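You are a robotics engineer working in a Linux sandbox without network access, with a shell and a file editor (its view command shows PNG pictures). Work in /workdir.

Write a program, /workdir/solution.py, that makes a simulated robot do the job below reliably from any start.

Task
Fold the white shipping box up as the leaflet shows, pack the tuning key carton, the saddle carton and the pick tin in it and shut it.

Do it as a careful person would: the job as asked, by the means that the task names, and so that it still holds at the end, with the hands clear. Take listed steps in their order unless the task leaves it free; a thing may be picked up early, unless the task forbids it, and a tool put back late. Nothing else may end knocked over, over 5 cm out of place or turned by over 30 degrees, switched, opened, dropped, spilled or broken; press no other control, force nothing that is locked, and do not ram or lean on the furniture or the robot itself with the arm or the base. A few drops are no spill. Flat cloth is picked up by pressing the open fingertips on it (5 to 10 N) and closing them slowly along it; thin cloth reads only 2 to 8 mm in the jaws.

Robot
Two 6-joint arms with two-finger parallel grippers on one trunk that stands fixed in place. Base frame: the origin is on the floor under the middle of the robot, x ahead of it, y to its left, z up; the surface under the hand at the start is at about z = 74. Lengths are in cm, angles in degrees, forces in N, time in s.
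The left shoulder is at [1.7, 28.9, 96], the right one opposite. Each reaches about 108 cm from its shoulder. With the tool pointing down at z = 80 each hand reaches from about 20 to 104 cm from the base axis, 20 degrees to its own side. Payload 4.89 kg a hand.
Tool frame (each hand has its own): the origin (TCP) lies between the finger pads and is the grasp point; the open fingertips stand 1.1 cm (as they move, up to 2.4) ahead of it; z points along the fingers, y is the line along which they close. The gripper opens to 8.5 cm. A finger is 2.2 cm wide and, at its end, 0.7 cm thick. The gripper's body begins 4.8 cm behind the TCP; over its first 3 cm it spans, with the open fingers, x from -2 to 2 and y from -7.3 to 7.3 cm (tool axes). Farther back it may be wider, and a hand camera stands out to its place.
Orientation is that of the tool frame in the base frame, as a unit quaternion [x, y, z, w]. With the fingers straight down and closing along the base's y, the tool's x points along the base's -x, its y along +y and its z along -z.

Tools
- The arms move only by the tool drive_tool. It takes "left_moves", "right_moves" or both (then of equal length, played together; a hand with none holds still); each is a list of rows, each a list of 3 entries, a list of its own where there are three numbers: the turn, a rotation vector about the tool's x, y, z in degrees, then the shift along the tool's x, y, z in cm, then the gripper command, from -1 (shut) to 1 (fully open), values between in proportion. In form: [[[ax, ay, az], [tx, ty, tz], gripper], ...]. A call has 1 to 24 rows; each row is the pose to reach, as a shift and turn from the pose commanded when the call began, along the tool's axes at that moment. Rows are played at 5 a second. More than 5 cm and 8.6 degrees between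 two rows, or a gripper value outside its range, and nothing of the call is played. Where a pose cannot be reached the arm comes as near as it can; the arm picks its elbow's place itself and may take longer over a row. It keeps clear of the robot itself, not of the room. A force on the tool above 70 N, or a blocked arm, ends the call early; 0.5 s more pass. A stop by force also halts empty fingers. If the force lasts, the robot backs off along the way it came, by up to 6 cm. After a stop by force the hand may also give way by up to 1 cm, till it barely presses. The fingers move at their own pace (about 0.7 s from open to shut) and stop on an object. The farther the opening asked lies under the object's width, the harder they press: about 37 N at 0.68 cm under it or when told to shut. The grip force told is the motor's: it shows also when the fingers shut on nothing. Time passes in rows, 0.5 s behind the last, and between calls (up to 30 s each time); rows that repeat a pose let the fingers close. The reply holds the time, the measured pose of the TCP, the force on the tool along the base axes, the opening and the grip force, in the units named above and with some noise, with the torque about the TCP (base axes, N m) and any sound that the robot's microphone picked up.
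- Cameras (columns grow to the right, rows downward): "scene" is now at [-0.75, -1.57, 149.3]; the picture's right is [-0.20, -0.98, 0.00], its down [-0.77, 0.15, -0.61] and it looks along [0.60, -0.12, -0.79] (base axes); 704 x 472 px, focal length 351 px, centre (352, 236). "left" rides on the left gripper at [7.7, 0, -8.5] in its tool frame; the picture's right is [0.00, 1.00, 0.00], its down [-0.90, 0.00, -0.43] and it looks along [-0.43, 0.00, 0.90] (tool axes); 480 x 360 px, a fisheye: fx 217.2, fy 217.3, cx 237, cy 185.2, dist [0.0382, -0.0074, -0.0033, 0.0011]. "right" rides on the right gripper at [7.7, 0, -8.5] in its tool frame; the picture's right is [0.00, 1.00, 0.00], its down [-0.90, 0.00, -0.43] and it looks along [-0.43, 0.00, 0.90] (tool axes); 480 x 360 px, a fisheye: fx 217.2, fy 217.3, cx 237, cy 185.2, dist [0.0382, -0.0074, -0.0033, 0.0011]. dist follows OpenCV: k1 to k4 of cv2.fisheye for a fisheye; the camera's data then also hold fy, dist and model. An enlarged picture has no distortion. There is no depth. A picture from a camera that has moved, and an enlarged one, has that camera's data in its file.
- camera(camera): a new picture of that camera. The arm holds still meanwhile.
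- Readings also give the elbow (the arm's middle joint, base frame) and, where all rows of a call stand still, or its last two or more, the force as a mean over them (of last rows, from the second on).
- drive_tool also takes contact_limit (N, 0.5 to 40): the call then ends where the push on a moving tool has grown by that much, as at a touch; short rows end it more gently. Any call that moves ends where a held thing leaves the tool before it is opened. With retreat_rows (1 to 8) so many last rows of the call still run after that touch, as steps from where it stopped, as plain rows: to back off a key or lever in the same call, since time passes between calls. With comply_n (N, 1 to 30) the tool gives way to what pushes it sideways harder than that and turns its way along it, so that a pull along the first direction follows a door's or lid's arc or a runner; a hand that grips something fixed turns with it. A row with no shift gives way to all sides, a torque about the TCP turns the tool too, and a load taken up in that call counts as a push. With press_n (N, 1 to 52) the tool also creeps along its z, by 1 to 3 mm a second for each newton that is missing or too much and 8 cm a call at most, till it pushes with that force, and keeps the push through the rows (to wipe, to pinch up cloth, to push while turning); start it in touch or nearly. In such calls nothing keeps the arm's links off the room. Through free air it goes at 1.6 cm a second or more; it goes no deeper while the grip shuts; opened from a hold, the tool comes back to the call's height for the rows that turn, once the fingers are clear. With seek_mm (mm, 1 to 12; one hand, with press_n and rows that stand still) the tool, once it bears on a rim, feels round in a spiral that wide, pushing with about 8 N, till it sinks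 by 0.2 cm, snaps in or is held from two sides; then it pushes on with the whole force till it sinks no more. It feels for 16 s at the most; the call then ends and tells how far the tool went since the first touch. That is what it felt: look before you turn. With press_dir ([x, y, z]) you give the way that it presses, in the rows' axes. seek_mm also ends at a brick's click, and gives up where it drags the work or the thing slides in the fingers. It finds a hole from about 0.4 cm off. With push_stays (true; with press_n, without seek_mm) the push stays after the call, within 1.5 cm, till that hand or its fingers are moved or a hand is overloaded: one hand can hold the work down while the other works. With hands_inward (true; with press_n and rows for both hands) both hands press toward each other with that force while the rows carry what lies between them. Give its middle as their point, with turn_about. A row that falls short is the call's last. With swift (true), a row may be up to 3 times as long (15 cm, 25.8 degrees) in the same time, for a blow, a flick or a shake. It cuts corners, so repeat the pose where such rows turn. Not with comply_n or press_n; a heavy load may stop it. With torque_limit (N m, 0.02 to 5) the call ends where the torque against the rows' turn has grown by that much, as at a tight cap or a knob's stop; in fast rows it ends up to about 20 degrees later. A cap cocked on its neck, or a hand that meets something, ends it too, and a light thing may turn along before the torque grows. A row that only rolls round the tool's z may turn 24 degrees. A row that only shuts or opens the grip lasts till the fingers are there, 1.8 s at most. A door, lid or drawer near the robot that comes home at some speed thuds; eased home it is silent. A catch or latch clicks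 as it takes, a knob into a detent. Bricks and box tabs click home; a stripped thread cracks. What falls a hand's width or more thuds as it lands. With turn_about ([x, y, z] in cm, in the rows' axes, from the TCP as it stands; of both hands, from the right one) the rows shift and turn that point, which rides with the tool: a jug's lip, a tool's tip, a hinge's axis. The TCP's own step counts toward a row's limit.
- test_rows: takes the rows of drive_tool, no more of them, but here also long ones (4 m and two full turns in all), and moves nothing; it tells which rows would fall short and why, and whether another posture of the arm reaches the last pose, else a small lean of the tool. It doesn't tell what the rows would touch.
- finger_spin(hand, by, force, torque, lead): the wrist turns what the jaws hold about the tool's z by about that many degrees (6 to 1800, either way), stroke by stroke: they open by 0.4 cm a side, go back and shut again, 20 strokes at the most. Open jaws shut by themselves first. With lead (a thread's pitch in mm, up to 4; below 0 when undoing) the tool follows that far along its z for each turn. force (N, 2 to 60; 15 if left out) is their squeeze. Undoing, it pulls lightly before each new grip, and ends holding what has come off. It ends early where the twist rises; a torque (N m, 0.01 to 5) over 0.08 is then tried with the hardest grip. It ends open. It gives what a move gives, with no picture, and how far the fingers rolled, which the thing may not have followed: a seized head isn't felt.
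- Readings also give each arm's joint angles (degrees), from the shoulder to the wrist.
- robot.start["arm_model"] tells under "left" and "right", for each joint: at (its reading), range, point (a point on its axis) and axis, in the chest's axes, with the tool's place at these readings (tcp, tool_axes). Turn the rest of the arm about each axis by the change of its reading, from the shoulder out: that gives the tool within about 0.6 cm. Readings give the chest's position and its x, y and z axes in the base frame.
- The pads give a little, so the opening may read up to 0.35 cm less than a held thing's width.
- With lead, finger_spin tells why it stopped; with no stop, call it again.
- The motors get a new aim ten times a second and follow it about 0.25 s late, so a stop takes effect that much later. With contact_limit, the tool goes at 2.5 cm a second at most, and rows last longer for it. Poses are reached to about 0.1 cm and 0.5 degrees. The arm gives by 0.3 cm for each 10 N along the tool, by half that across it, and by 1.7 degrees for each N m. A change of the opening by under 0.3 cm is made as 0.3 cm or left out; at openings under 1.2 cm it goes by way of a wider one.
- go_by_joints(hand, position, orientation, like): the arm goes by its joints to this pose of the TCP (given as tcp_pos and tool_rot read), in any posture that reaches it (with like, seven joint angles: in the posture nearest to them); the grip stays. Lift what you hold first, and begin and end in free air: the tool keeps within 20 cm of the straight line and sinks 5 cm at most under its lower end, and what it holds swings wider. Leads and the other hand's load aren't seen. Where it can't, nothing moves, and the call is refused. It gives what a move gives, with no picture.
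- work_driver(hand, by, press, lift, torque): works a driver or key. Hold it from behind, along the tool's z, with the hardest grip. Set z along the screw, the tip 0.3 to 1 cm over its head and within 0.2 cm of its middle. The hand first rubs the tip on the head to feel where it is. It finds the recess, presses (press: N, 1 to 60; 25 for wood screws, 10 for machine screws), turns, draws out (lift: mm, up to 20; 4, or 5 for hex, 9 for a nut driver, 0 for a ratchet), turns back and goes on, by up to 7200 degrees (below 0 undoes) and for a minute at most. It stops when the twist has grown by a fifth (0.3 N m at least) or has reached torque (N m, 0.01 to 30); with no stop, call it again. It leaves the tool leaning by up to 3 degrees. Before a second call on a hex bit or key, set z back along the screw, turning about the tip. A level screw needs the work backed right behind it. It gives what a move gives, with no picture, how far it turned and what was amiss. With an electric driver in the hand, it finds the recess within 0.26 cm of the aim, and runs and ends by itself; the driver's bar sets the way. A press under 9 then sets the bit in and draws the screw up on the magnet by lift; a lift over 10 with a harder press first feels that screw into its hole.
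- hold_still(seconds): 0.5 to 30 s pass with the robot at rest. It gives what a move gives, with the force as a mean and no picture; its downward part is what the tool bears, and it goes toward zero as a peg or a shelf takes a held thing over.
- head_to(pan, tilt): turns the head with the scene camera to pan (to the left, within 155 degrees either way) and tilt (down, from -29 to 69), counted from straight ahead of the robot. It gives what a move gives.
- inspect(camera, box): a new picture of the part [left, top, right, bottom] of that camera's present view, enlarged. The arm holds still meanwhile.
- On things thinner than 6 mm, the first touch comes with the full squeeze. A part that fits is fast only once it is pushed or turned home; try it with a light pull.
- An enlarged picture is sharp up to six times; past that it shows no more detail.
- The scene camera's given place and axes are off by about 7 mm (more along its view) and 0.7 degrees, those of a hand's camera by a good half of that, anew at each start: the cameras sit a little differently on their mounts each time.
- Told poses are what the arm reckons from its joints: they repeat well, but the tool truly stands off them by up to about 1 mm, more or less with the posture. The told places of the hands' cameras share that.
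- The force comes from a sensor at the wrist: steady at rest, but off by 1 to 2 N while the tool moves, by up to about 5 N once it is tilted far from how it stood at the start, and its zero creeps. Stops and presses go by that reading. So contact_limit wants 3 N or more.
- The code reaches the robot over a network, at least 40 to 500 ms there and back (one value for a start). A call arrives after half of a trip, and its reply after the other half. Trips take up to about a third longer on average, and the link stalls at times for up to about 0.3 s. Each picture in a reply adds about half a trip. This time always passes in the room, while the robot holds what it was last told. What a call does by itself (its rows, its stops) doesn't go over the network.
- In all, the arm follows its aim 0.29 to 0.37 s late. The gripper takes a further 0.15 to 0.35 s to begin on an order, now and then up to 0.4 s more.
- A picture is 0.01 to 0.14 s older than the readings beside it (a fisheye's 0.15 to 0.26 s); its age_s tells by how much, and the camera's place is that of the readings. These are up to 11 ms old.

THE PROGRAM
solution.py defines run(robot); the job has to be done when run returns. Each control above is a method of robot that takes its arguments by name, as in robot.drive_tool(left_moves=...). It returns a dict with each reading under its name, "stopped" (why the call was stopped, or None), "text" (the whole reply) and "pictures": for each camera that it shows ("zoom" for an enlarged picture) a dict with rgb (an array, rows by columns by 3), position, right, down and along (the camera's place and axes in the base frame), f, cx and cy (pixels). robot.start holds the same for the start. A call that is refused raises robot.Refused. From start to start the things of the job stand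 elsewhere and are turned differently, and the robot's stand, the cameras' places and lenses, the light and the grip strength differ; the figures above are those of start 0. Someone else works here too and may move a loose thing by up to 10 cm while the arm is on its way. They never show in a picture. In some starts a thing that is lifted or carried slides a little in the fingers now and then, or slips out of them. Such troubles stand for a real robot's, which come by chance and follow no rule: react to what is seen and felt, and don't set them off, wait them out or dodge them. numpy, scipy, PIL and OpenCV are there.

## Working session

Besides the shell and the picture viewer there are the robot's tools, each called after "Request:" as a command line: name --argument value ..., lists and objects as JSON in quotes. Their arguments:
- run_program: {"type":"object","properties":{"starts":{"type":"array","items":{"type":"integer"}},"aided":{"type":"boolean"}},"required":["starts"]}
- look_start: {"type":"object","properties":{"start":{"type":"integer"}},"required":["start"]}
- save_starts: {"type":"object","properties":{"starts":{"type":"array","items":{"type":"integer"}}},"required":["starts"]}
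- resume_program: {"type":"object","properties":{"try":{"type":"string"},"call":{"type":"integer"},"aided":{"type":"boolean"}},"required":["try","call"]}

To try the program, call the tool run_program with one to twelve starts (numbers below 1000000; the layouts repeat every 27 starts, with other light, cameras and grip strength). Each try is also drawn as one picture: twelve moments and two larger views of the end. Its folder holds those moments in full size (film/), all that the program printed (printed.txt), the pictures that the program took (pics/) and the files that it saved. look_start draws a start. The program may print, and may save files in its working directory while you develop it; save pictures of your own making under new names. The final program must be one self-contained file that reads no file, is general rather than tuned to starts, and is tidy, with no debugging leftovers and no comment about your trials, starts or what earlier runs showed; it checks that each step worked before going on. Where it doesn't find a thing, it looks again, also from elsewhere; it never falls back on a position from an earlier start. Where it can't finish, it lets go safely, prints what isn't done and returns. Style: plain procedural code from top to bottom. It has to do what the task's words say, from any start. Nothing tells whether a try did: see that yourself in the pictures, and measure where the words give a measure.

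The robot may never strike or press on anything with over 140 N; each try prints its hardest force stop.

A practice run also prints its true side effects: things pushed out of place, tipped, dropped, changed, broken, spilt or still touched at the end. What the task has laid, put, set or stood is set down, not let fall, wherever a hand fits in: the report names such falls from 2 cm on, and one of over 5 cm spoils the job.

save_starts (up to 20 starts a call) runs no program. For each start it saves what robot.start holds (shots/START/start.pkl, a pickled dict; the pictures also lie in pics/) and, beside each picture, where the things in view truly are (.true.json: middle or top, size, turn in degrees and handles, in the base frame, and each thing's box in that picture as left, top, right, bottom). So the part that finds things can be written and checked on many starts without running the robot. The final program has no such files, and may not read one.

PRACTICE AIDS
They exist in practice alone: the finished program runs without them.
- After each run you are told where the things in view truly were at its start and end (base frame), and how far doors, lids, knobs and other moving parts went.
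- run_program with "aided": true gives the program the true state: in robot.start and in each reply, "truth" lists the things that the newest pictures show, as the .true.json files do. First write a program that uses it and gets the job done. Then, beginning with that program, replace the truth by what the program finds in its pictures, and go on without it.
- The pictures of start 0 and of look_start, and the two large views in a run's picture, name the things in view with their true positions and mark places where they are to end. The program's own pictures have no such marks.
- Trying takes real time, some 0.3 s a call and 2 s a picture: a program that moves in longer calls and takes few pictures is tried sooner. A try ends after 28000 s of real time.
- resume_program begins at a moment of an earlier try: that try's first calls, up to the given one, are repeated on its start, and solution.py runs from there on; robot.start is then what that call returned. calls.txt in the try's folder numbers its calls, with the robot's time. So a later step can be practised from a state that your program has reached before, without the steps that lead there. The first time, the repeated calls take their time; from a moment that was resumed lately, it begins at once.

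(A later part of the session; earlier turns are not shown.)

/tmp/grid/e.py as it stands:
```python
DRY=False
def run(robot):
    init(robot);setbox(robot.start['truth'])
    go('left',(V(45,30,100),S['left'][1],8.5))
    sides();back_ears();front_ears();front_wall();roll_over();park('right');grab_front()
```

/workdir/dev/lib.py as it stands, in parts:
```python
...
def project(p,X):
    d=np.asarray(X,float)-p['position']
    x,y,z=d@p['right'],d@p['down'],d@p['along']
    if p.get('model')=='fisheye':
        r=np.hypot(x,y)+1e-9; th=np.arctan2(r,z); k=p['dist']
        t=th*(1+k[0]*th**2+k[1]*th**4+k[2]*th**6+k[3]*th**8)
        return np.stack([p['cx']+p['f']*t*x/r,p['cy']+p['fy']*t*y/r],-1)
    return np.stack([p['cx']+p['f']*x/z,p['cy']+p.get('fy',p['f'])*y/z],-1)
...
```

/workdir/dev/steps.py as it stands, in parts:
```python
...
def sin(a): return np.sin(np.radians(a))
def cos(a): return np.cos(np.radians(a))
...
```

```bash
cd /workdir; cat dev/util.py; echo ------; cat /tmp/out.py; echo -----; cat dev/dry.py; echo ----; cat /tmp/grid/out.txt | tail -60; cat dev/tile.py; ls runs | tail -5
```

```text
import json,numpy as np,cv2
def loadpic(path):
    p=json.load(open(path.replace('.png','.json')))
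    p={k:(np.array(v) if isinstance(v,list) else v) for k,v in p.items()}
    p['rgb']=cv2.imread(path)[...,::-1].copy()
    return p
def project(p,X):
    d=np.asarray(X,float)-p['position']
    x,y,z=d@p['right'],d@p['down'],d@p['along']
    if p.get('model')=='fisheye':
        r=np.hypot(x,y)+1e-9; th=np.arctan2(r,z); k=p['dist']
        t=th*(1+k[0]*th**2+k[1]*th**4+k[2]*th**6+k[3]*th**8)
        return np.stack([p['cx']+p['f']*t*x/r,p['cy']+p['fy']*t*y/r],-1)
    return np.stack([p['cx']+p['f']*x/z,p['cy']+p.get('fy',p['f'])*y/z],-1)
def rectify(p,c,yaw,ur,vr,z,s=20):
    a=np.radians(yaw);U=np.array([np.cos(a),np.sin(a),0]);V=np.array([-np.sin(a),np.cos(a),0])
    us=np.arange(ur[0],ur[1],1/s);vs=np.arange(vr[1],vr[0],-1/s)
    X=np.array([c[0],c[1],z])+us[None,:,None]*U+vs[:,None,None]*V
    m=project(p,X).astype(np.float32)
    return cv2.remap(p['rgb'],m[...,0],m[...,1],cv2.INTER_CUBIC)
------
import cv2,numpy as np,sys,json
sys.path.insert(0,'/workdir/dev')
from util import *
from scipy.spatial.transform import Rotation as Rot
from scipy.optimize import least_squares
from scipy.ndimage import map_coordinates
np.set_printoptions(precision=2,suppress=True,linewidth=200)
half=[(0,-18.7),(2.7,-18.7),None,(2.7,-19),(6.3,-19),None,(6.3,-18.7),(7.7,-18.7),(7.7,-13.6),None,(8.45,-13.2),(12.3,-13.2),(13.3,-11.2),(13.3,-7.3),None,(13.45,-7.3),(13.45,7.3),None,(13.3,7.3),(13.3,11.2),(12.3,13.2),(8.45,13.2),None,(12.2,18.7),(12.2,25),(7.7,26.6),None,(7.2,27.25),(6.1,31.7),(0,31.7)]
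segs=[(np.array(a,float),np.array(b,float)) for a,b in zip(half,half[1:]) if a and b]
P=[];N=[];I=[];T=[]
for i,(a,b) in enumerate(segs):
    L=np.linalg.norm(b-a);d=(b-a)/L;n=np.array([d[1],-d[0]])
    for t in np.linspace(.35,L-.35,max(2,int(L/.4))):
        for s in(1,-1): P.append(np.r_[(a+d*t)*[s,1],.3]);N.append(np.r_[n*[s,1],0]);I.append(i);T.append(t/L)
P,N,I,T=map(np.array,(P,N,I,T))
pics=[loadpic(f'/workdir/runs/034_start2/pics/{f}.png') for f in('003_right','006_right','010_right','012_right','013_zoom','016_right','017_zoom','019_right','020_zoom')]
def corr(p,c):
    A=np.column_stack([p['right'],p['down'],p['along']]);q=dict(p);q['position']=p['position']+A@c[:3];A=A@Rot.from_rotvec(np.radians(c[3:6])).as_matrix();q['right'],q['down'],q['along']=A.T;return q
def world(x,X): return X@Rot.from_euler('z',x[2],degrees=True).as_matrix().T+[x[0],x[1],74]
x=np.r_[66.1,-17.9,49,np.zeros(6)]
for rng in(10,6,3,3):
    obs=[]
    for p in pics:
        q=corr(p,x[3:]);a=project(q,world(x,P));t=project(q,world(x,P+.1*np.cross([0,0,1],N)))-a;o=project(q,world(x,P+.1*N))-a
        n=t[:,::-1]*[1,-1];n/=np.linalg.norm(n,axis=1)[:,None];n*=np.sign((n*o).sum(1))[:,None]
        s=np.arange(-rng-2,rng+2.01,.25);B=p['rgb'][...,2].astype(float)**1
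        pts=a[:,None]+s[None,:,None]*n[:,None];v=map_coordinates(B,[pts[...,1]-.5,pts[...,0]-.5],order=1)
        g=v[:,:-16]-v[:,16:];g2=v[:,4:-12]-v[:,12:-4];k=g2.argmax(1);r=np.arange(len(k));hi=v[r,k];lo=v[r,k+16]
        ok=(hi>110)&(lo<.6*hi)&(lo>25)&(k>0)&(k<g.shape[1]-1)
        w=np.stack([v[r,np.clip(k+j,0,v.shape[1]-1)] for j in range(17)],1);e=s[k]+.25*(np.clip((w-lo[:,None])/(hi-lo+1e-6)[:,None],0,1).sum(1)-.5)
        obs.append((ok,a+e[:,None]*n,n,(o*n).sum(1)*10))
    def res(x): return np.concatenate([((project(corr(p,x[3:]),world(x,P[ok]))-m[ok])*n[ok]).sum(1)/sc[ok] for p,(ok,m,n,sc) in zip(pics,obs)])
    x=least_squares(res,x,loss='cauchy',f_scale=rng*.02).x;r=res(x);print(x,len(r),np.median(abs(r)))
ii=np.concatenate([I[o[0]] for o in obs]);tt=np.concatenate([T[o[0]] for o in obs])
for i,(a,b) in enumerate(segs):
    m=ii==i;print(a,b,m.sum(),'out by',np.array([-np.median(r[m&(tt<.5)]),-np.median(r[m&(tt>=.5)])]))
ims=[rectify(corr(pics[k],x[3:]),x[:2],x[2],(-15,15),(-21,33),74.3,30).astype(float) for k in(4,6,8)]
im=np.where((np.arange(1620)[:,None,None]>1620-30*21),ims[0],np.where(np.arange(1620)[:,None,None]>1620-30*42,ims[1],ims[2]))
im=np.clip(im*1.2,0,255).astype(np.uint8)[...,::-1].copy()
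for a,b in segs:
    for s in(1,-1): cv2.line(im,(int((a[0]*s+15)*30),int((33-a[1])*30)),(int((b[0]*s+15)*30),int((33-b[1])*30)),(0,255,0),1)
cv2.imwrite('/tmp/a.png',im);np.save('/tmp/x.npy',x)
# wing curve
g=ims[1][...,2]
for v in np.arange(13.8,19.6,.4):
    row=g[int((33-v)*30)];o=[]
    for s in(1,-1):
        us=np.arange(6,14,1/30);val=row[((us*s+15)*30).astype(int)];o.append(us[np.argmax(val<95)])
    print(round(v,1),np.array(o),end='; ')
-----
import sys,pickle,numpy as np
from scipy.spatial.transform import Rotation as Rot
ST=pickle.load(open('/workdir/shots/0/start.pkl','rb'))
J=[0,1,3,4,5,6]
def rv(a,t):
    K=np.array([[0,-a[2],a[1]],[a[2],0,-a[0]],[-a[1],a[0],0]]);return np.eye(3)+np.sin(t)*K+(1-np.cos(t))*K@K
class Arm:
    def __init__(s,h):
        m=ST['arm_model'][h];s.q0=np.radians(np.array(m['at'])[J]);s.q=s.q0.copy();s.rng=np.radians(np.array(m['range'])[J])
        s.pt=np.array(m['point'])[J]+[0,0,96];s.ax=np.array(m['axis'])[J];s.ax/=np.linalg.norm(s.ax,axis=1)[:,None]
        s.tcp=np.array(m['tcp'])+[0,0,96];s.R0=Rot.from_matrix(np.array(m['tool_axes']).T).as_matrix();s.w=8.5
    def fk(s,q):
        R=np.eye(3);t=np.zeros(3);P=[];A=[]
        for i in range(6):
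            P.append(R@s.pt[i]+t);A.append(R@s.ax[i]);r=rv(s.ax[i],q[i]-s.q0[i]);t=t+R@(s.pt[i]-r@s.pt[i]);R=R@r
        return R@s.tcp+t,R@s.R0,np.array(P),np.array(A)
    def ik(s,p,Rt,q=None):
        q=(s.q if q is None else q).copy()
        for it in range(60):
            x,R,P,A=s.fk(q);e=np.r_[p-x,20*Rot.from_matrix(Rt@R.T).as_rotvec()]
            if e@e<1e-4: break
            Jm=np.vstack([np.cross(A,x-P).T,20*A.T]);d=np.linalg.solve(Jm.T@Jm+.5*np.eye(6),Jm.T@e);q=np.clip(q+d*min(1,.3/np.abs(d).max()),s.rng[:,0],s.rng[:,1])
        return q,np.sqrt(e@e)
    def balls(s):
        x,R,P,A=s.fk(s.q);o=[];names=[]
        def seg(n,a,b,r,k):
            for t in np.linspace(0,1,k): o.append(np.r_[a+(b-a)*t,r]);names.append(n)
        d=(P[3]-P[2]);seg('fore',P[2],P[3],4.3,12);u=(P[4]-P[3])/12.7;seg('w1',P[3]-u*2,P[4],4.2,6)
        w=x-R[:,2]*24.2;v=(w-P[4])/10;seg('w2',P[4]-v*2,w,4.2,5);seg('w3',w-R[:,2]*2,x-R[:,2]*11,4.2,7)
        hw=s.w/2;tl=np.sqrt(5.75**2-(hw-.57)**2)-3.3
        T=lambda a,b,c:x+R@np.array([a,b,c])
        for g in(-1,1):
            for xx in(-.6,.6): seg('pad',T(xx,g*(hw+.3),tl-.45),T(xx,g*(hw+.3),tl-4),.5,6)
            seg('fol',T(0,g*(hw+.8),tl-4.6),T(0,g*(hw+2.2),tl-5.3),1.1,2)
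            k=(5.69+.55*hw/4.25,-6.5-2.5*hw/4.25);seg('knu',T(0,g*(hw+2.2),tl-5.3),T(0,g*(k[0]-.3),k[1]),1.,5)
            for xx in(-1.1,1.1): seg('link',T(xx,g*(hw+.7),tl-4.5),T(xx,g*1.3,-7.7),.9,5)
        seg('cam',T(7.9,0,-9.6),T(8.3,0,-10.6),2.0,2);seg('stalk',T(3,0,-11.5),T(7,0,-11),.8,4)
        return np.array(o),names
class Refused(Exception): pass
class Dry:
    Refused=Refused
    def __init__(s,box,quiet=False):
        s.a={h:Arm(h) for h in('left','right')};s.t=0;s.box=box;s.n=0;s.start=s.rep();s.start['pictures']=ST['pictures'];s.worst={};s.log=[]
    def rep(s,stopped=None):
        r=dict(stopped=stopped,text='',time_s=s.t,truth=[dict(name='white shipping box',centre=[s.box[0],s.box[1],74.1],yaw=s.box[2],tilt=0)])
        for h,a in s.a.items():
            x,R,_,_=a.fk(a.q);r[h+'_tcp_pos']=x;r[h+'_tool_rot']=Rot.from_matrix(R).as_quat();r[h+'_contact_force']=[0,0,0];r[h+'_width']=a.w;r[h+'_gripper_force']=0
            r[h+'_joint angles']=np.insert(np.degrees(a.q),2,0);r[h+'_wrist_torque']=[0,0,0]
        return r
    def where(s):
        import traceback
        return '>'.join(f'{f.name}:{f.lineno}' for f in traceback.extract_stack() if 'solution' in f.filename and f.name not in('move','go','run'))
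    def note(s,kind,val,txt):
        k=(kind,s.where())
        if k not in s.worst or val<s.worst[k][0]: s.worst[k]=(val,txt)
    def drive_tool(s,left_moves=None,right_moves=None,**kw):
        M={h:m for h,m in(('left',left_moves),('right',right_moves)) if m};T0={h:s.a[h].fk(s.a[h].q)[:2] for h in M};s.t+=.8;s.n+=1
        for i in range(len(next(iter(M.values())))):
            s.t+=.2
            for h in M:
                r,t,g=M[h][i];a=s.a[h];p=T0[h][0]+T0[h][1]@t;R=T0[h][1]@Rot.from_rotvec(np.radians(r)).as_matrix()
                a.q,e=a.ik(p,R);a.w=(g+1)*4.25;q=np.degrees(a.q)
                if e>.1: s.note('IK '+h,-e,f'{np.round(q)} at {np.round(p)}')
                m=np.degrees(np.minimum(a.q-a.rng[:,0],a.rng[:,1]-a.q));m[4]=min(m[4],abs(q[4])-5,175-abs(q[4]))
                if m.min()<8: s.note('lim '+h,m.min(),f'{np.round(q)}')
            (A,na),(B,nb)=s.a['left'].balls(),s.a['right'].balls()
            d=np.linalg.norm(A[:,None,:3]-B[None,:,:3],axis=2)-A[:,None,3]-B[None,:,3];k=np.unravel_index(d.argmin(),d.shape)
            if d[k]<2: s.note('arms',d[k],f'L {na[k[0]]} R {nb[k[1]]}')
            for h,X,n in(('left',A,na),('right',B,nb)):
                z=X[:,2]-X[:,3]-74;z[np.array(n)=='pad']=9;k=z.argmin()
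                if z[k]<1: s.note('table '+h,z[k],n[k])
                if 'contact_limit' in kw and h in M and (X[:,2]-X[:,3]).min()<73.98: return s.rep('touch')
        return s.rep()
    def hold_still(s,seconds): s.t+=seconds;return s.rep()
    def camera(s,camera,box=None):
        r=s.rep();r['pictures']={camera:ST['pictures'][camera]};return r
    inspect=camera
    def head_to(s,**k): return s.rep()
if __name__=='__main__':
    import io,contextlib
    sys.path.insert(0,'/workdir');import solution
    v=[float(x) for x in sys.argv[1:]]
    for box in zip(v[0::3],v[1::3],v[2::3]):
        d=Dry(box);solution.S.clear();solution.DRY=True
        with contextlib.redirect_stdout(io.StringIO()): solution.run(d)
        print(box,f't={d.t:.0f} calls={d.n}')
        for k,(a,b) in d.worst.items(): print(f'   {k[0]} {a:.1f} {b} @{k[1]}')
----
   arms 3.4 L knu R fol @sides:189>fold_side:163
   arms 3.4 L knu R fol @sides:189>fold_side:164
   arms 3.5 L knu R link @sides:192>fold_side:157>edge_lift:145
   arms 3.7 L knu R link @sides:192>fold_side:157>edge_lift:146
   arms 3.4 L knu R fol @sides:192>fold_side:163
   arms 3.4 L knu R fol @sides:192>fold_side:164
(58.0, -2.0, 195.0) t=220 calls=75
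   arms 3.5 L knu R link @sides:189>fold_side:157>edge_lift:145
   arms 3.7 L knu R link @sides:189>fold_side:157>edge_lift:146
   arms 3.4 L knu R fol @sides:189>fold_side:163
   arms 3.4 L knu R fol @sides:189>fold_side:164
   arms 3.5 L knu R link @sides:192>fold_side:157>edge_lift:145
   arms 3.7 L knu R link @sides:192>fold_side:157>edge_lift:146
   arms 3.4 L knu R fol @sides:192>fold_side:163
   arms 3.4 L knu R fol @sides:192>fold_side:164
(62.0, -32.0, 195.0) t=221 calls=75
   arms 3.5 L knu R link @sides:189>fold_side:157>edge_lift:145
   arms 3.7 L knu R link @sides:189>fold_side:157>edge_lift:146
   arms 3.4 L knu R fol @sides:189>fold_side:163
   arms 3.4 L knu R fol @sides:189>fold_side:164
   arms 3.5 L knu R link @sides:192>fold_side:157>edge_lift:145
   arms 3.7 L knu R link @sides:192>fold_side:157>edge_lift:146
   arms 3.4 L knu R fol @sides:192>fold_side:163
   arms 3.4 L knu R fol @sides:192>fold_side:164
(62.0, -26.0, 195.0) t=221 calls=75
   arms 3.5 L knu R link @sides:189>fold_side:157>edge_lift:145
   arms 3.7 L knu R link @sides:189>fold_side:157>edge_lift:146
   arms 3.4 L knu R fol @sides:189>fold_side:163
   arms 3.4 L knu R fol @sides:189>fold_side:164
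   arms 3.5 L knu R link @sides:192>fold_side:157>edge_lift:145
   arms 3.7 L knu R link @sides:192>fold_side:157>edge_lift:146
   arms 3.4 L knu R fol @sides:192>fold_side:163
   arms 3.4 L knu R fol @sides:192>fold_side:164
(62.0, -18.0, 195.0) t=220 calls=75
   arms 3.5 L knu R link @sides:189>fold_side:157>edge_lift:145
   arms 3.7 L knu R link @sides:189>fold_side:157>edge_lift:146
   arms 3.4 L knu R fol @sides:189>fold_side:163
   arms 3.4 L knu R fol @sides:189>fold_side:164
   arms 3.5 L knu R link @sides:192>fold_side:157>edge_lift:145
   arms 3.7 L knu R link @sides:192>fold_side:157>edge_lift:146
   arms 3.4 L knu R fol @sides:192>fold_side:163
   arms 3.4 L knu R fol @sides:192>fold_side:164
(62.0, -10.0, 195.0) t=220 calls=75
   arms 3.5 L knu R link @sides:189>fold_side:157>edge_lift:145
   arms 3.7 L knu R link @sides:189>fold_side:157>edge_lift:146
   arms 3.4 L knu R fol @sides:189>fold_side:163
   arms 3.4 L knu R fol @sides:189>fold_side:164
   arms 3.5 L knu R link @sides:192>fold_side:157>edge_lift:145
   arms 3.7 L knu R link @sides:192>fold_side:157>edge_lift:146
   arms 3.4 L knu R fol @sides:192>fold_side:163
   arms 3.4 L knu R fol @sides:192>fold_side:164
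(62.0, -2.0, 195.0) t=220 calls=75
   arms 3.5 L knu R link @sides:189>fold_side:157>edge_lift:145
   arms 3.7 L knu R link @sides:189>fold_side:157>edge_lift:146
   arms 3.4 L knu R fol @sides:189>fold_side:163
   arms 3.4 L knu R fol @sides:189>fold_side:164
   arms 3.5 L knu R link @sides:192>fold_side:157>edge_lift:145
   arms 3.6 L knu R link @sides:192>fold_side:157>edge_lift:146
   arms 3.4 L knu R fol @sides:192>fold_side:163
   arms 3.4 L knu R fol @sides:192>fold_side:164
import sys,glob,cv2,numpy as np,os
# tile.py run first last [cols] [scale]
run=sorted(glob.glob('/workdir/runs/*'))[-1] if sys.argv[1]=='last' else glob.glob('/workdir/runs/'+sys.argv[1]+'*')[0]
fs=[f for f in sorted(glob.glob(run+'/pics/*.png')) if not os.path.basename(f).startswith('000_')]
a=int(sys.argv[2]) if len(sys.argv)>2 else 0; b=int(sys.argv[3]) if len(sys.argv)>3 else 999
cols=int(sys.argv[4]) if len(sys.argv)>4 else 2; sc=float(sys.argv[5]) if len(sys.argv)>5 else 1
fs=fs[a:b]; ims=[]
for f in fs:
    im=cv2.imread(f); c=np.zeros((472,704,3),np.uint8); s=min(704/im.shape[1],472/im.shape[0]); im=cv2.resize(im,None,fx=s,fy=s); c[:im.shape[0],:im.shape[1]]=im[:472,:704]
    c=np.clip(255*(c/255.)**0.75,0,255).astype(np.uint8)
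    cv2.putText(c,os.path.basename(f),(5,22),0,.8,(0,255,255),2); ims.append(cv2.resize(c,None,fx=sc,fy=sc,interpolation=cv2.INTER_AREA))
while len(ims)%cols: ims.append(np.zeros_like(ims[0]))
cv2.imwrite('/tmp/a.png',np.vstack([np.hstack(ims[i:i+cols]) for i in range(0,len(ims),cols)])); print(run,len(fs))
030_start11
031_start11
032_start11
033_start11
034_start2
```

```bash
cd /workdir; python3 - <<'E'
import json,glob
for n in range(27):
    f=sorted(glob.glob(f'shots/{n}/pics/*scene*.true.json'))[0]
    t=json.load(open(f))['things']
    o=f'{n:2d} '
    for x in t:
        if x['name'].startswith('white shipping box '): continue
        c=x.get('centre') or x.get('top')
        o+=f"| {x['name'][:8]} {c[0]:.0f},{c[1]:.0f} {x.get('yaw',0):.0f} "
    print(o)
t=json.load(open(sorted(glob.glob(f'shots/0/pics/*scene*.true.json'))[0]))
for x in t['things']: print(x)
E
```

```text
 0 | white sh 59,-22 139 | tuning k 64,5 -39 | saddle c 49,4 115 | pick tin 78,16 -131 | folded y 55,30 -89 | folded y 56,31 -91 
 1 | white sh 59,-10 172 | tuning k 43,4 114 | saddle c 67,17 165 | pick tin 79,16 -1 | folded y 55,36 -89 | folded y 56,36 -91 
 2 | white sh 66,-18 49 | tuning k 51,12 18 | saddle c 84,1 84 | pick tin 78,12 86 | folded y 65,31 -89 | black po 64,-51 -90 | black po 64,-54 -90 | folded y 66,31 -91 
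 3 | white sh 74,-13 167 | tuning k 62,7 110 | saddle c 82,15 3 | pick tin 92,8 133 | folded y 70,31 -89 | black po 69,-51 -90 
 4 | white sh 52,-14 -150 | tuning k 54,12 115 | saddle c 65,10 -106 | pick tin 74,11 -135 | folded y 55,30 -89 | folded y 56,31 -91 | black po 54,-51 -90 
 5 | white sh 60,-7 117 | tuning k 62,20 5 | saddle c 78,17 -30 | pick tin 76,27 -115 | folded y 55,40 -89 
 6 | white sh 59,-13 106 | tuning k 62,9 98 | saddle c 70,9 173 | pick tin 83,3 80 | black po 69,-51 -90 | folded y 70,30 -89 | black po 69,-54 -90 | folded y 70,31 -91 | black po 69,-58 -90 | black po 80,-53 0 | black po 69,-61 -90 
 7 | white sh 61,-23 -174 | tuning k 49,-1 -155 | saddle c 63,2 -17 | pick tin 73,-1 91 | folded y 55,20 -89 | folded y 56,21 -91 
 8 | white sh 68,-28 179 | tuning k 50,-2 162 | saddle c 67,-1 -142 | pick tin 92,-2 -28 | folded y 60,20 -89 | folded y 60,21 -91 | black po 59,-61 -90 
 9 | white sh 68,-19 138 | tuning k 64,5 -51 | saddle c 75,7 55 | pick tin 89,0 179 | folded y 70,26 -89 | folded y 70,26 -91 
10 | white sh 49,-9 130 | tuning k 89,13 93 | saddle c 59,17 164 | pick tin 69,6 -94 | box leaf 88,-19 -96 | folded y 55,36 -89 | folded y 56,36 -91 | black po 65,-48 0 | black po 54,-46 -90 | black po 54,-49 -90 
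11 | white sh 54,-26 172 | tuning k 43,-6 -64 | saddle c 78,-6 -2 | pick tin 69,0 97 | folded y 55,20 -89 | folded y 56,21 -91 | black po 54,-61 -90 | black po 54,-64 -90 
12 | white sh 65,-22 122 | tuning k 50,4 -148 | saddle c 60,4 53 | pick tin 75,6 -124 | folded y 65,26 -89 | folded y 66,26 -91 
13 | white sh 56,-12 149 | tuning k 55,16 -9 | saddle c 69,18 157 | pick tin 80,12 -26 | folded y 55,36 -89 | folded y 56,36 -91 | box leaf 88,-22 -95 | black po 65,-48 0 | black po 54,-46 -90 | black po 65,-54 0 | black po 54,-49 -90 
14 | white sh 64,-7 171 | tuning k 58,14 46 | saddle c 93,16 -165 | pick tin 82,16 103 | folded y 65,36 -89 | folded y 66,36 -91 
15 | white sh 71,-11 165 | tuning k 68,16 166 | saddle c 85,12 -126 | pick tin 94,15 73 | folded y 70,36 -89 | black po 69,-46 -90 | folded y 70,36 -91 | black po 69,-49 -90 
16 | white sh 57,-11 111 | tuning k 54,9 -51 | saddle c 93,11 166 | pick tin 76,9 102 | folded y 65,30 -89 | folded y 66,31 -91 
17 | white sh 54,-10 -168 | tuning k 61,12 -171 | saddle c 89,10 -143 | pick tin 75,10 -127 | folded y 60,30 -89 | box leaf 87,-26 -99 | folded y 60,31 -91 
18 | white sh 60,-18 154 | tuning k 46,8 -152 | saddle c 56,8 -47 | pick tin 68,5 166 | folded y 55,30 -89 | folded y 56,31 -91 | black po 65,-53 0 | black po 54,-51 -90 
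19 | white sh 61,-8 179 | tuning k 75,22 -102 | saddle c 44,10 65 | pick tin 55,16 -12 | folded y 55,36 -89 | folded y 56,36 -91 | box leaf 88,-19 -90 | black po 65,-48 0 
20 | white sh 64,-13 83 | tuning k 69,10 -20 | saddle c 96,13 6 | pick tin 86,13 116 | folded y 65,36 -89 | folded y 66,36 -91 | black po 64,-46 -90 
21 | white sh 70,-1 169 | tuning k 69,22 -164 | saddle c 82,23 -125 | pick tin 96,14 67 | folded y 65,40 -89 | folded y 66,41 -91 
22 | white sh 56,-14 126 | tuning k 41,12 -39 | saddle c 66,9 69 | pick tin 79,7 106 | folded y 55,30 -89 | folded y 56,31 -91 | box leaf 87,-27 -95 
23 | white sh 63,-18 122 | tuning k 53,2 -160 | saddle c 90,-3 -97 | pick tin 81,1 -91 | folded y 70,26 -89 | folded y 70,26 -91 | black po 69,-56 -90 | black po 69,-59 -90 
24 | white sh 60,-3 -158 | tuning k 71,22 134 | saddle c 55,23 -41 | pick tin 89,18 92 | folded y 65,40 -89 | folded y 66,41 -91 
25 | white sh 62,-6 153 | tuning k 61,19 23 | saddle c 90,22 -128 | pick tin 79,20 148 | folded y 60,40 -89 | folded y 60,41 -91 
26 | white sh 61,-15 77 | tuning k 57,6 105 | saddle c 83,-3 -56 | pick tin 84,6 -150 | folded y 60,26 -89 | folded y 60,26 -91 
{'name': 'white shipping box', 'centre': [58.6, -21.7, 74.1], 'size': [16.3, 15.3, 0.3], 'yaw': 139.0, 'tilt': 0, 'foot_top_z': [74.0, 74.3], 'box': [342, 198, 418, 260]}
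{'name': 'tuning key carton', 'centre': [64.3, 5.0, 75.2], 'size': [8.0, 4.5, 2.4], 'yaw': -39.0, 'tilt': 0, 'foot_top_z': [74.0, 76.4], 'box': [266, 207, 297, 238]}
{'name': 'white shipping box inside', 'top': [58.5, -21.9, 74.3], 'size': [13.6, 11.6], 'yaw': 139.0}
{'name': 'saddle carton', 'centre': [49.3, 3.9, 75.0], 'size': [6.0, 4.0, 2.0], 'yaw': 115.0, 'tilt': 0, 'foot_top_z': [74.0, 76.0], 'box': [276, 254, 305, 281]}
{'name': 'pick tin', 'centre': [78.4, 16.5, 74.9], 'size': [5.2, 5.2, 1.9], 'yaw': -131.0, 'tilt': 0, 'foot_top_z': [74.0, 75.9], 'box': [230, 184, 249, 200]}
{'name': 'folded yellow t-shirt', 'centre': [55.2, 30.5, 77.1], 'size': [18.9, 22.9, 2.1], 'yaw': -89.0, 'tilt': 0, 'foot_top_z': [75.8, 78.3], 'box': [135, 225, 219, 306]}
{'name': 'folded yellow t-shirt', 'centre': [55.5, 30.9, 75.0], 'size': [18.9, 22.9, 2.1], 'yaw': -91.0, 'tilt': 0, 'foot_top_z': [73.8, 76.2], 'box': [136, 233, 220, 308]}
{'name': 'white shipping box right front ear', 'centre': [57.1, -6.9, 74.1], 'handles': [[58.9, -5.5, 74.1]], 'moves': 'turns', 'axis': [0.76, -0.65, 0.0], 'pivot': [55.1, -9.1, 74.1], 'now': -0.0, 'shut_open': [90.0, 0.0], 'box': [316, 228, 342, 250]}
{'name': 'white shipping box back wall', 'centre': [51.8, -29.5, 74.1], 'moves': 'turns', 'axis': [-0.76, 0.65, 0.0], 'pivot': [53.6, -27.5, 74.1], 'now': -0.0, 'shut_open': [90.0, 0.0], 'box': [393, 218, 436, 269]}
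{'name': 'white shipping box lid', 'centre': [45.4, -37.0, 74.1], 'moves': 'turns', 'axis': [-0.76, 0.65, 0.0], 'pivot': [50.1, -31.5, 74.1], 'now': 0.0, 'shut_open': [90.0, 0.0], 'box': [413, 227, 486, 293]}
{'name': 'white shipping box right back ear', 'centre': [43.7, -22.4, 74.1], 'handles': [[42.5, -24.4, 74.1]], 'moves': 'turns', 'axis': [-0.76, 0.65, 0.0], 'pivot': [45.6, -20.2, 74.1], 'now': 0.0, 'shut_open': [90.0, 0.0], 'box': [383, 260, 413, 282]}
{'name': 'white shipping box left back ear', 'centre': [60.0, -36.6, 74.1], 'handles': [[57.8, -37.6, 74.1]], 'moves': 'turns', 'axis': [-0.76, 0.65, 0.0], 'pivot': [62.0, -34.4, 74.1], 'now': 0.0, 'shut_open': [90.0, 0.0], 'box': [418, 206, 443, 226]}
{'name': 'white shipping box inner wall', 'centre': [69.2, -9.4, 74.1], 'handles': [[70.4, -8.1, 74.1]], 'moves': 'turns', 'axis': [0.76, -0.65, 0.0], 'pivot': [67.5, -11.4, 74.1], 'now': -0.0, 'shut_open': [90.0, 0.0], 'box': [310, 186, 353, 227]}
{'name': 'white shipping box right side', 'centre': [50.4, -14.7, 74.1], 'moves': 'turns', 'axis': [0.65, 0.76, 0.0], 'pivot': [52.4, -16.4, 74.1], 'now': -0.0, 'shut_open': [90.0, 0.0], 'box': [333, 236, 392, 275]}
{'name': 'white shipping box right lid wing', 'centre': [37.8, -30.8, 74.1], 'handles': [[35.8, -30.7, 74.1]], 'moves': 'turns', 'axis': [0.65, 0.76, 0.0], 'pivot': [39.6, -31.9, 74.1], 'now': 0.0, 'shut_open': [90.0, 0.0], 'box': [414, 268, 465, 303]}
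{'name': 'white shipping box left side', 'centre': [66.8, -28.8, 74.1], 'moves': 'turns', 'axis': [-0.65, -0.76, 0.0], 'pivot': [64.7, -27.1, 74.1], 'now': -0.0, 'shut_open': [90.0, 0.0], 'box': [372, 188, 424, 218]}
```

```bash
cd /workdir; python3 - <<'E'
import cv2,glob,numpy as np
ims=[cv2.resize(cv2.imread(sorted(glob.glob(f'shots/{n}/pics/*scene*.png'))[0]),None,fx=.7,fy=.7,interpolation=cv2.INTER_AREA) for n in (0,2,4,6,8,11,16,20,26)]
cv2.imwrite('/tmp/a.png',np.vstack([np.hstack(ims[i:i+3]) for i in(0,3,6)]))
E
grep -c . /tmp/grid/out.txt; ls shots/0 shots/0/pics; cat shots/0/pics/000_scene.json; python3 -c "
import pickle;s=pickle.load(open('shots/0/start.pkl','rb'));print([k for k in s]);print({k:(v if k!='rgb' else v.shape) for k,v in s['pictures']['left'].items()})"
```

```text
1096
shots/0:
pics
start.pkl

shots/0/pics:
000_left.json
000_left.png
000_left.true.json
000_right.json
000_right.png
000_right.true.json
000_scene.json
000_scene.png
000_scene.true.json
{"position": [-0.75, -1.57, 149.3], "right": [-0.1955, -0.9807, 0.0], "down": [-0.7734, 0.1542, -0.6149], "along": [0.603, -0.1202, -0.7886], "f": 351.1, "cx": 352.0, "cy": 236.0, "age_s": 0.078}['stopped', 'text', 'time_s', 'left_tcp_pos', 'left_tool_rot', 'left_contact_force', 'left_wrist_torque', 'left_width', 'left_gripper_force', 'left_joint angles', 'left_elbow', 'right_tcp_pos', 'right_tool_rot', 'right_contact_force', 'right_wrist_torque', 'right_width', 'right_gripper_force', 'right_joint angles', 'right_elbow', 'chest position', 'chest axes', 'head pan, tilt', 'pictures', 'arm_model']
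{'position': array([ 47.17,  11.71, 107.11]), 'right': array([ 2.0e-04,  1.0e+00, -1.1e-03]), 'down': array([9.028e-01, 3.000e-04, 4.299e-01]), 'along': array([ 0.4299, -0.0011, -0.9028]), 'f': 217.2, 'cx': 237.0, 'cy': 185.2, 'fy': 217.3, 'dist': array([ 0.0382, -0.0074, -0.0033,  0.0011]), 'model': 'fisheye', 'age_s': 0.218, 'rgb': (360, 480, 3)}
```

View /tmp/a.png

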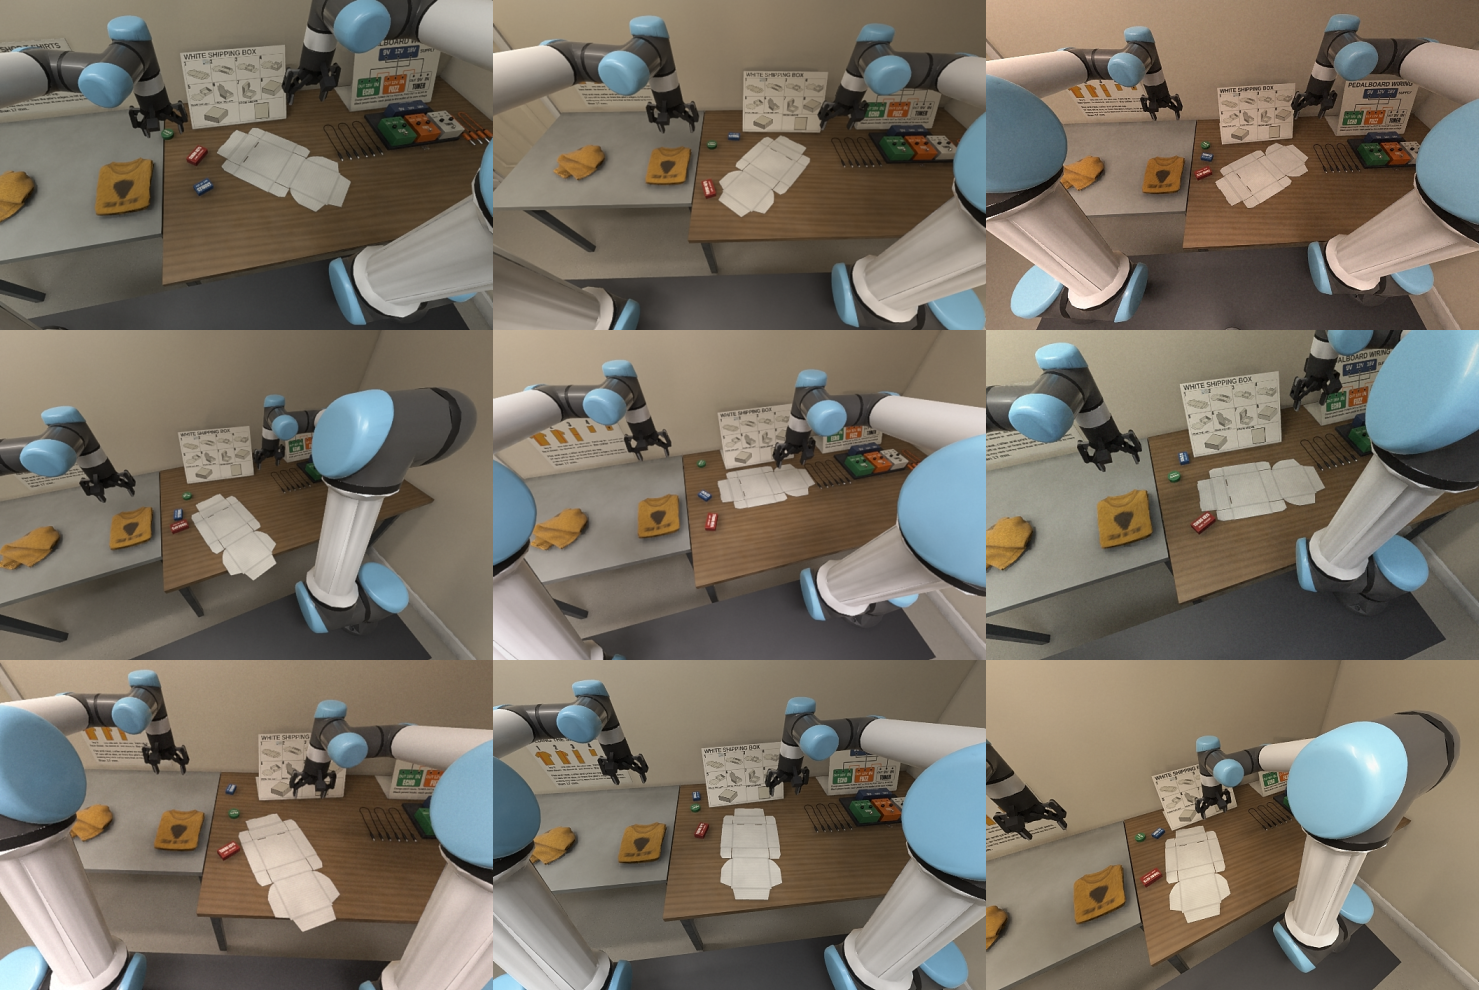

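```bash
cd /workdir; cat > /tmp/c.py <<'E'
import sys,json,pickle,numpy as np,cv2
sys.path.insert(0,'dev');from util import *
np.set_printoptions(precision=2,suppress=True,linewidth=200)
def samp(p,X):
    m=project(p,X);ok=(m[:,0]>2)&(m[:,1]>2)&(m[:,0]<p['rgb'].shape[1]-3)&(m[:,1]<p['rgb'].shape[0]-3)
    if ok.sum()<1: return np.ones(3)
    m=m[ok].astype(int);return np.median(p['rgb'][m[:,1],m[:,0]],0)
for n in range(27):
    s=pickle.load(open(f'shots/{n}/start.pkl','rb'));t=json.load(open(f'shots/{n}/pics/000_scene.true.json'))['things']
    b=[x for x in t if x['name']=='white shipping box'][0];a=np.radians(b['yaw']);B=np.array([[np.cos(a),-np.sin(a),0],[np.sin(a),np.cos(a),0],[0,0,1]]);O=np.array(b['centre'])
    card=np.array([[u,v,0] for u in(-4,0,4) for v in(-10,-3,3,18)])@B.T+O;wood=np.array([[u,v,0] for u in(-17,17) for v in(-10,-3,3,10,18)])@B.T+O
    o=f"{n:2d} {s['pictures']['scene']['position']} {s['head pan, tilt']} L{np.round(s['left_tcp_pos'])} R{np.round(s['right_tcp_pos'])}"
    for c in('scene','right'):
        p=s['pictures'][c];x,y=samp(p,card),samp(p,wood);o+=f" {c[0]} {x.astype(int)} {y.astype(int)} {np.log(x[0]/x[2]):.2f} {np.log(y[0]/y[2]):.2f}"
    print(o)
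s=pickle.load(open('shots/0/start.pkl','rb'));p=s['pictures']['scene'];print(s['arm_model']['left']['range'])
def ray(c,z):
    x,y=240+c[0]/5,50+c[1]/5;d=p['along']+p['right']*(x-p['cx'])/p['f']+p['down']*(y-p['cy'])/p['f'];return p['position']+d*(z-p['position'][2])/d[2]
print([ray(c,z) for c,z in(((85,130),100.5),((833,70),100.5),((843,597),74.3),((178,672),74.3))])
E
python3 /tmp/c.py; grep -il "short" runs/030*/* 2>/dev/null | head; ls runs/034_start2; head -c 1500 runs/034_start2/calls.txt; cat dev/e.py | head -50
```

```text
 0 [ -0.75  -1.57 149.3 ] [-11.3, 52.1] L[55. 12. 99.] R[ 52. -29. 107.] s [155 152 140] [85 67 45] 0.10 0.64 r [191 181 166] [108  85  61] 0.14 0.57
 1 [ -0.75  -0.63 149.13] [-4.6, 53.3] L[59. 22. 99.] R[ 52. -20. 106.] s [211 190 163] [120  84  52] 0.26 0.83 r [212 193 165] [128  95  62] 0.25 0.73
 2 [ -0.28  -0.19 149.74] [-1.3, 49.0] L[ 53.  19. 106.] R[ 57. -35. 103.] s [181 168 152] [101  75  48] 0.17 0.73 r [235 210 184] [142 104  69] 0.25 0.72
 3 [  0.13  -0.23 150.38] [-1.5, 44.7] L[ 53.  19. 100.] R[ 72. -29.  97.] s [130 132 125] [66 55 39] 0.04 0.53 r [187 181 167] [106  86  63] 0.11 0.52
 4 [ -0.52  -0.38 149.4 ] [-2.7, 51.3] L[ 62.  24. 104.] R[ 56. -32. 107.] s [199 173 153] [100  70  44] 0.26 0.83 r [197 189 170] [108  84  59] 0.14 0.60
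 5 [ -0.28   0.4  149.74] [2.8, 49.0] L[ 65.  31. 108.] R[ 60. -14. 104.] s [181 169 146] [100  74  48] 0.21 0.73 r [210 194 171] [123  91  60] 0.21 0.71
 6 [ -0.38  -2.93 150.35] [-19.6, 44.8] L[ 60.  24. 103.] R[ 66. -37.  98.] s [177 169 156] [99 76 52] 0.13 0.65 r [228 211 193] [137 106  80] 0.17 0.53
 7 [ -0.55  -0.45 149.37] [-3.2, 51.5] L[53. 17. 98.] R[ 61. -32. 105.] s [159 147 131] [96 72 47] 0.19 0.72 r [173 170 156] [106  85  61] 0.11 0.55
 8 [ -0.54  -2.08 149.73] [-14.5, 49.0] L[ 65.  14. 104.] R[ 50. -34. 103.] s [186 174 163] [134 102  72] 0.13 0.62 r [254 252 232] [158 126  92] 0.09 0.54
 9 [ -0.07  -0.49 150.06] [-3.3, 46.7] L[ 67.  27. 105.] R[ 65. -27.  98.] s [182 173 158] [97 73 49] 0.14 0.67 r [202 198 188] [113  89  61] 0.07 0.62
10 [ -0.53  -0.53 149.4 ] [-3.8, 51.3] L[ 61.  28. 107.] R[ 67. -26. 103.] s [195 188 173] [111  88  62] 0.12 0.57 r [206 196 180] [124  99  72] 0.13 0.54
11 [ -1.14  -2.53 149.13] [-18.7, 53.2] L[ 54.  13. 101.] R[ 56. -47. 106.] s [174 170 157] [104  81  56] 0.10 0.62 r [216 217 204] [146 124  94] 0.05 0.44
12 [ -0.44  -0.76 149.54] [-5.3, 50.4] L[58. 19. 97.] R[ 63. -31. 101.] s [204 186 168] [107  79  52] 0.20 0.72 r [234 219 199] [138 104  73] 0.16 0.63
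13 [ -0.48  -0.82 149.49] [-5.8, 50.6] L[ 64.  32. 101.] R[ 69. -33. 104.] s [188 179 165] [103  80  57] 0.13 0.60 r [244 228 206] [137 106  76] 0.17 0.59
14 [  0.15   0.53 150.21] [3.5, 45.2] L[ 69.  30. 103.] R[ 51. -24. 105.] s [182 168 151] [100  74  48] 0.19 0.72 r [208 192 177] [133 103  74] 0.16 0.58
15 [  0.15   0.25 150.41] [1.6, 44.5] L[57. 26. 99.] R[ 70. -30.  99.] s [220 210 195] [117  90  63] 0.12 0.62 r [207 211 204] [127 109  83] 0.01 0.42
16 [ -0.21   0.41 149.84] [2.8, 48.2] L[ 68.  30. 102.] R[ 63. -19.  98.] s [206 188 172] [112  81  56] 0.18 0.68 r [230 214 197] [137 103  73] 0.15 0.63
17 [ -0.7   -1.34 149.3 ] [-9.6, 52.0] L[ 56.  25. 100.] R[ 70. -26. 102.] s [191 187 173] [119  96  68] 0.10 0.56 r [251 241 225] [166 135  99] 0.11 0.52
18 [ -0.72   0.17 149.14] [1.2, 53.2] L[60. 25. 98.] R[ 68. -36. 106.] s [176 165 148] [100  75  48] 0.17 0.73 r [220 211 199] [126 100  74] 0.10 0.53
19 [ -0.6    1.29 149.42] [9.2, 51.2] L[ 66.  33. 100.] R[ 66. -30.  98.] s [188 176 162] [97 74 50] 0.15 0.66 r [194 177 160] [83 60 42] 0.19 0.68
20 [ -0.04  -0.95 150.16] [-6.3, 46.1] L[ 67.  31. 107.] R[ 59. -24. 103.] s [182 175 163] [99 77 53] 0.11 0.62 r [242 232 216] [151 119  84] 0.11 0.58
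21 [  0.59   1.71 151.6 ] [10.5, 36.9] L[ 51.  32. 105.] R[ 54. -14. 108.] s [187 179 161] [96 75 51] 0.15 0.62 r [240 226 207] [148 115  86] 0.15 0.54
22 [ -0.54  -0.03 149.36] [-0.2, 51.5] L[ 67.  31. 102.] R[ 57. -25. 107.] s [167 162 149] [90 71 50] 0.11 0.59 r [197 189 175] [110  89  65] 0.12 0.53
23 [ -0.15  -0.4  149.92] [-2.7, 47.7] L[59. 17. 97.] R[ 64. -41. 105.] s [209 196 179] [110  82  56] 0.16 0.68 r [240 228 212] [136 105  77] 0.12 0.57
24 [ -0.7    1.93 149.46] [13.7, 50.9] L[ 61.  32. 100.] R[ 58. -18. 104.] s [179 165 150] [115  86  57] 0.18 0.69 r [219 205 185] [146 113  77] 0.17 0.63
25 [ -0.06   0.71 150.09] [4.7, 46.5] L[ 65.  35. 102.] R[ 55. -10. 103.] s [183 173 157] [100  77  51] 0.15 0.68 r [181 174 157] [109  87  60] 0.14 0.59
26 [ -0.81  -4.12 150.52] [-27.9, 43.8] L[ 65.  28. 107.] R[ 57. -26.  99.] s [204 189 166] [111  83  53] 0.21 0.73 r [234 218 194] [140 104  68] 0.19 0.71
[[-170.0, 170.0], [-95.0, 112.0], [0.0, 0.0], [2.0, 164.0], [-66.0, 273.0], [-170.0, 170.0], [-175.0, 175.0]]
[array([ 96.04,   5.62, 100.5 ]), array([ 94.52, -36.44, 100.5 ]), array([ 79.41, -35.9 ,  74.3 ]), array([80.8 ,  6.01, 74.3 ])]
calls.txt
film
film.png
pics
printed.txt
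solution.py
1 2.0 s drive_tool
2 4.2 s drive_tool
3 4.5 s camera
4 7.6 s drive_tool
5 7.9 s camera
6 12.9 s drive_tool
7 14.1 s drive_tool
8 14.4 s camera
9 17.5 s drive_tool
10 17.7 s camera
11 18.1 s inspect
12 20.0 s drive_tool
13 20.3 s camera
14 20.8 s inspect
15 22.7 s drive_tool
16 23.0 s camera
17 23.4 s inspect
18 26.0 s drive_tool
19 27.8 s drive_tool
20 30.3 s drive_tool
21 32.6 s drive_tool
22 32.9 s camera
23 35.4 s drive_tool
24 37.1 s drive_tool
25 39.7 s drive_tool
26 42.0 s drive_tool
27 42.2 s camera
28 44.7 s drive_tool
29 46.5 s drive_tool
30 48.8 s drive_tool
31 51.1 s drive_tool
32 51.4 s camera
33 54.0 s drive_tool
34 55.7 s drive_tool
35 58.1 s drive_tool
36 60.4 s drive_tool
37 60.6 s camera
38 63.1 s drive_tool
39 64.2 s drive_tool
40 65.3 s drive_tool
41 67.7 s drive_tool
42 67.9 s camera
43 71.2 s drive_tool
44 73.0 s drive_tool
45 75.1 s drive_tool
46 77.5 s drive_tool
47 77.8 s camera
48 80.7 s drive_tool
49 82.5 s drive_tool
50 84.5 s drive_tool
51 86.8 s drive_tool
52 87.0 s camera
53 91.1 s drive_tool
54 92.8 s drive_tool
55 94.4 s drive_tool
DRY=False
def down(yaw): return rot(UP,yaw)@np.diag([-1.,1,-1])
def seen():
    look('right');setbox(S['truth']);return np.r_[S['O'][:2],S['yaw']]
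def run(robot):
    init(robot);setbox(robot.start['truth'])
    go('left',(V(45,40,100),down(0),8.5))
    c=W(0,6,0)
    for dx,dy,z,a in((-6,0,27,0),(0,-8,22,80),(0,8,22,-80)):
        go('right',(c+V(dx,dy,z),down(a),8.5));look('right')
    for v in(-9,7,22):
        go('right',(W(0,v,24)+V(2,0,0),down(0),8.5));look('right');look('right',[120,10,360,190])
    def test(u,v,du,dv,n,turn,h='right'):
        p0=np.r_[S['O'][:2],S['yaw']];a=W(u,v,.3);d=D(du,dv,0);R=down(0)
        go(h,[tip(a+UP*8,R),tip(a+UP*.3,R)]);press(h,n,stay=False);q0=meas(h)[0]
        go(h,(S[h][0]+d,down(turn),0),step=1.5,press_n=n);f=force(h);q1=meas(h)[0];sync(h)
        go(h,[shift(h,UP*4),shift(h,UP*26)]);sync(h);p1=seen()
        print((u,v),(du,dv),n,'F',f,'hand',q1-q0,'point',W(u,v,.3)-a,'turn',p1[2]-p0[2],p1)
    test(0,29.5,-12,0,6,20);test(0,29.5,-12,0,10,20);test(0,24,-10,0,6,20);test(0,24,-10,0,10,0);test(0,29.5,-10,3,4,0)
    test(0,3,8,3,8,0);test(0,-16,6,-3,6,0);test(0,29.5,-8,-4,8,0)
```

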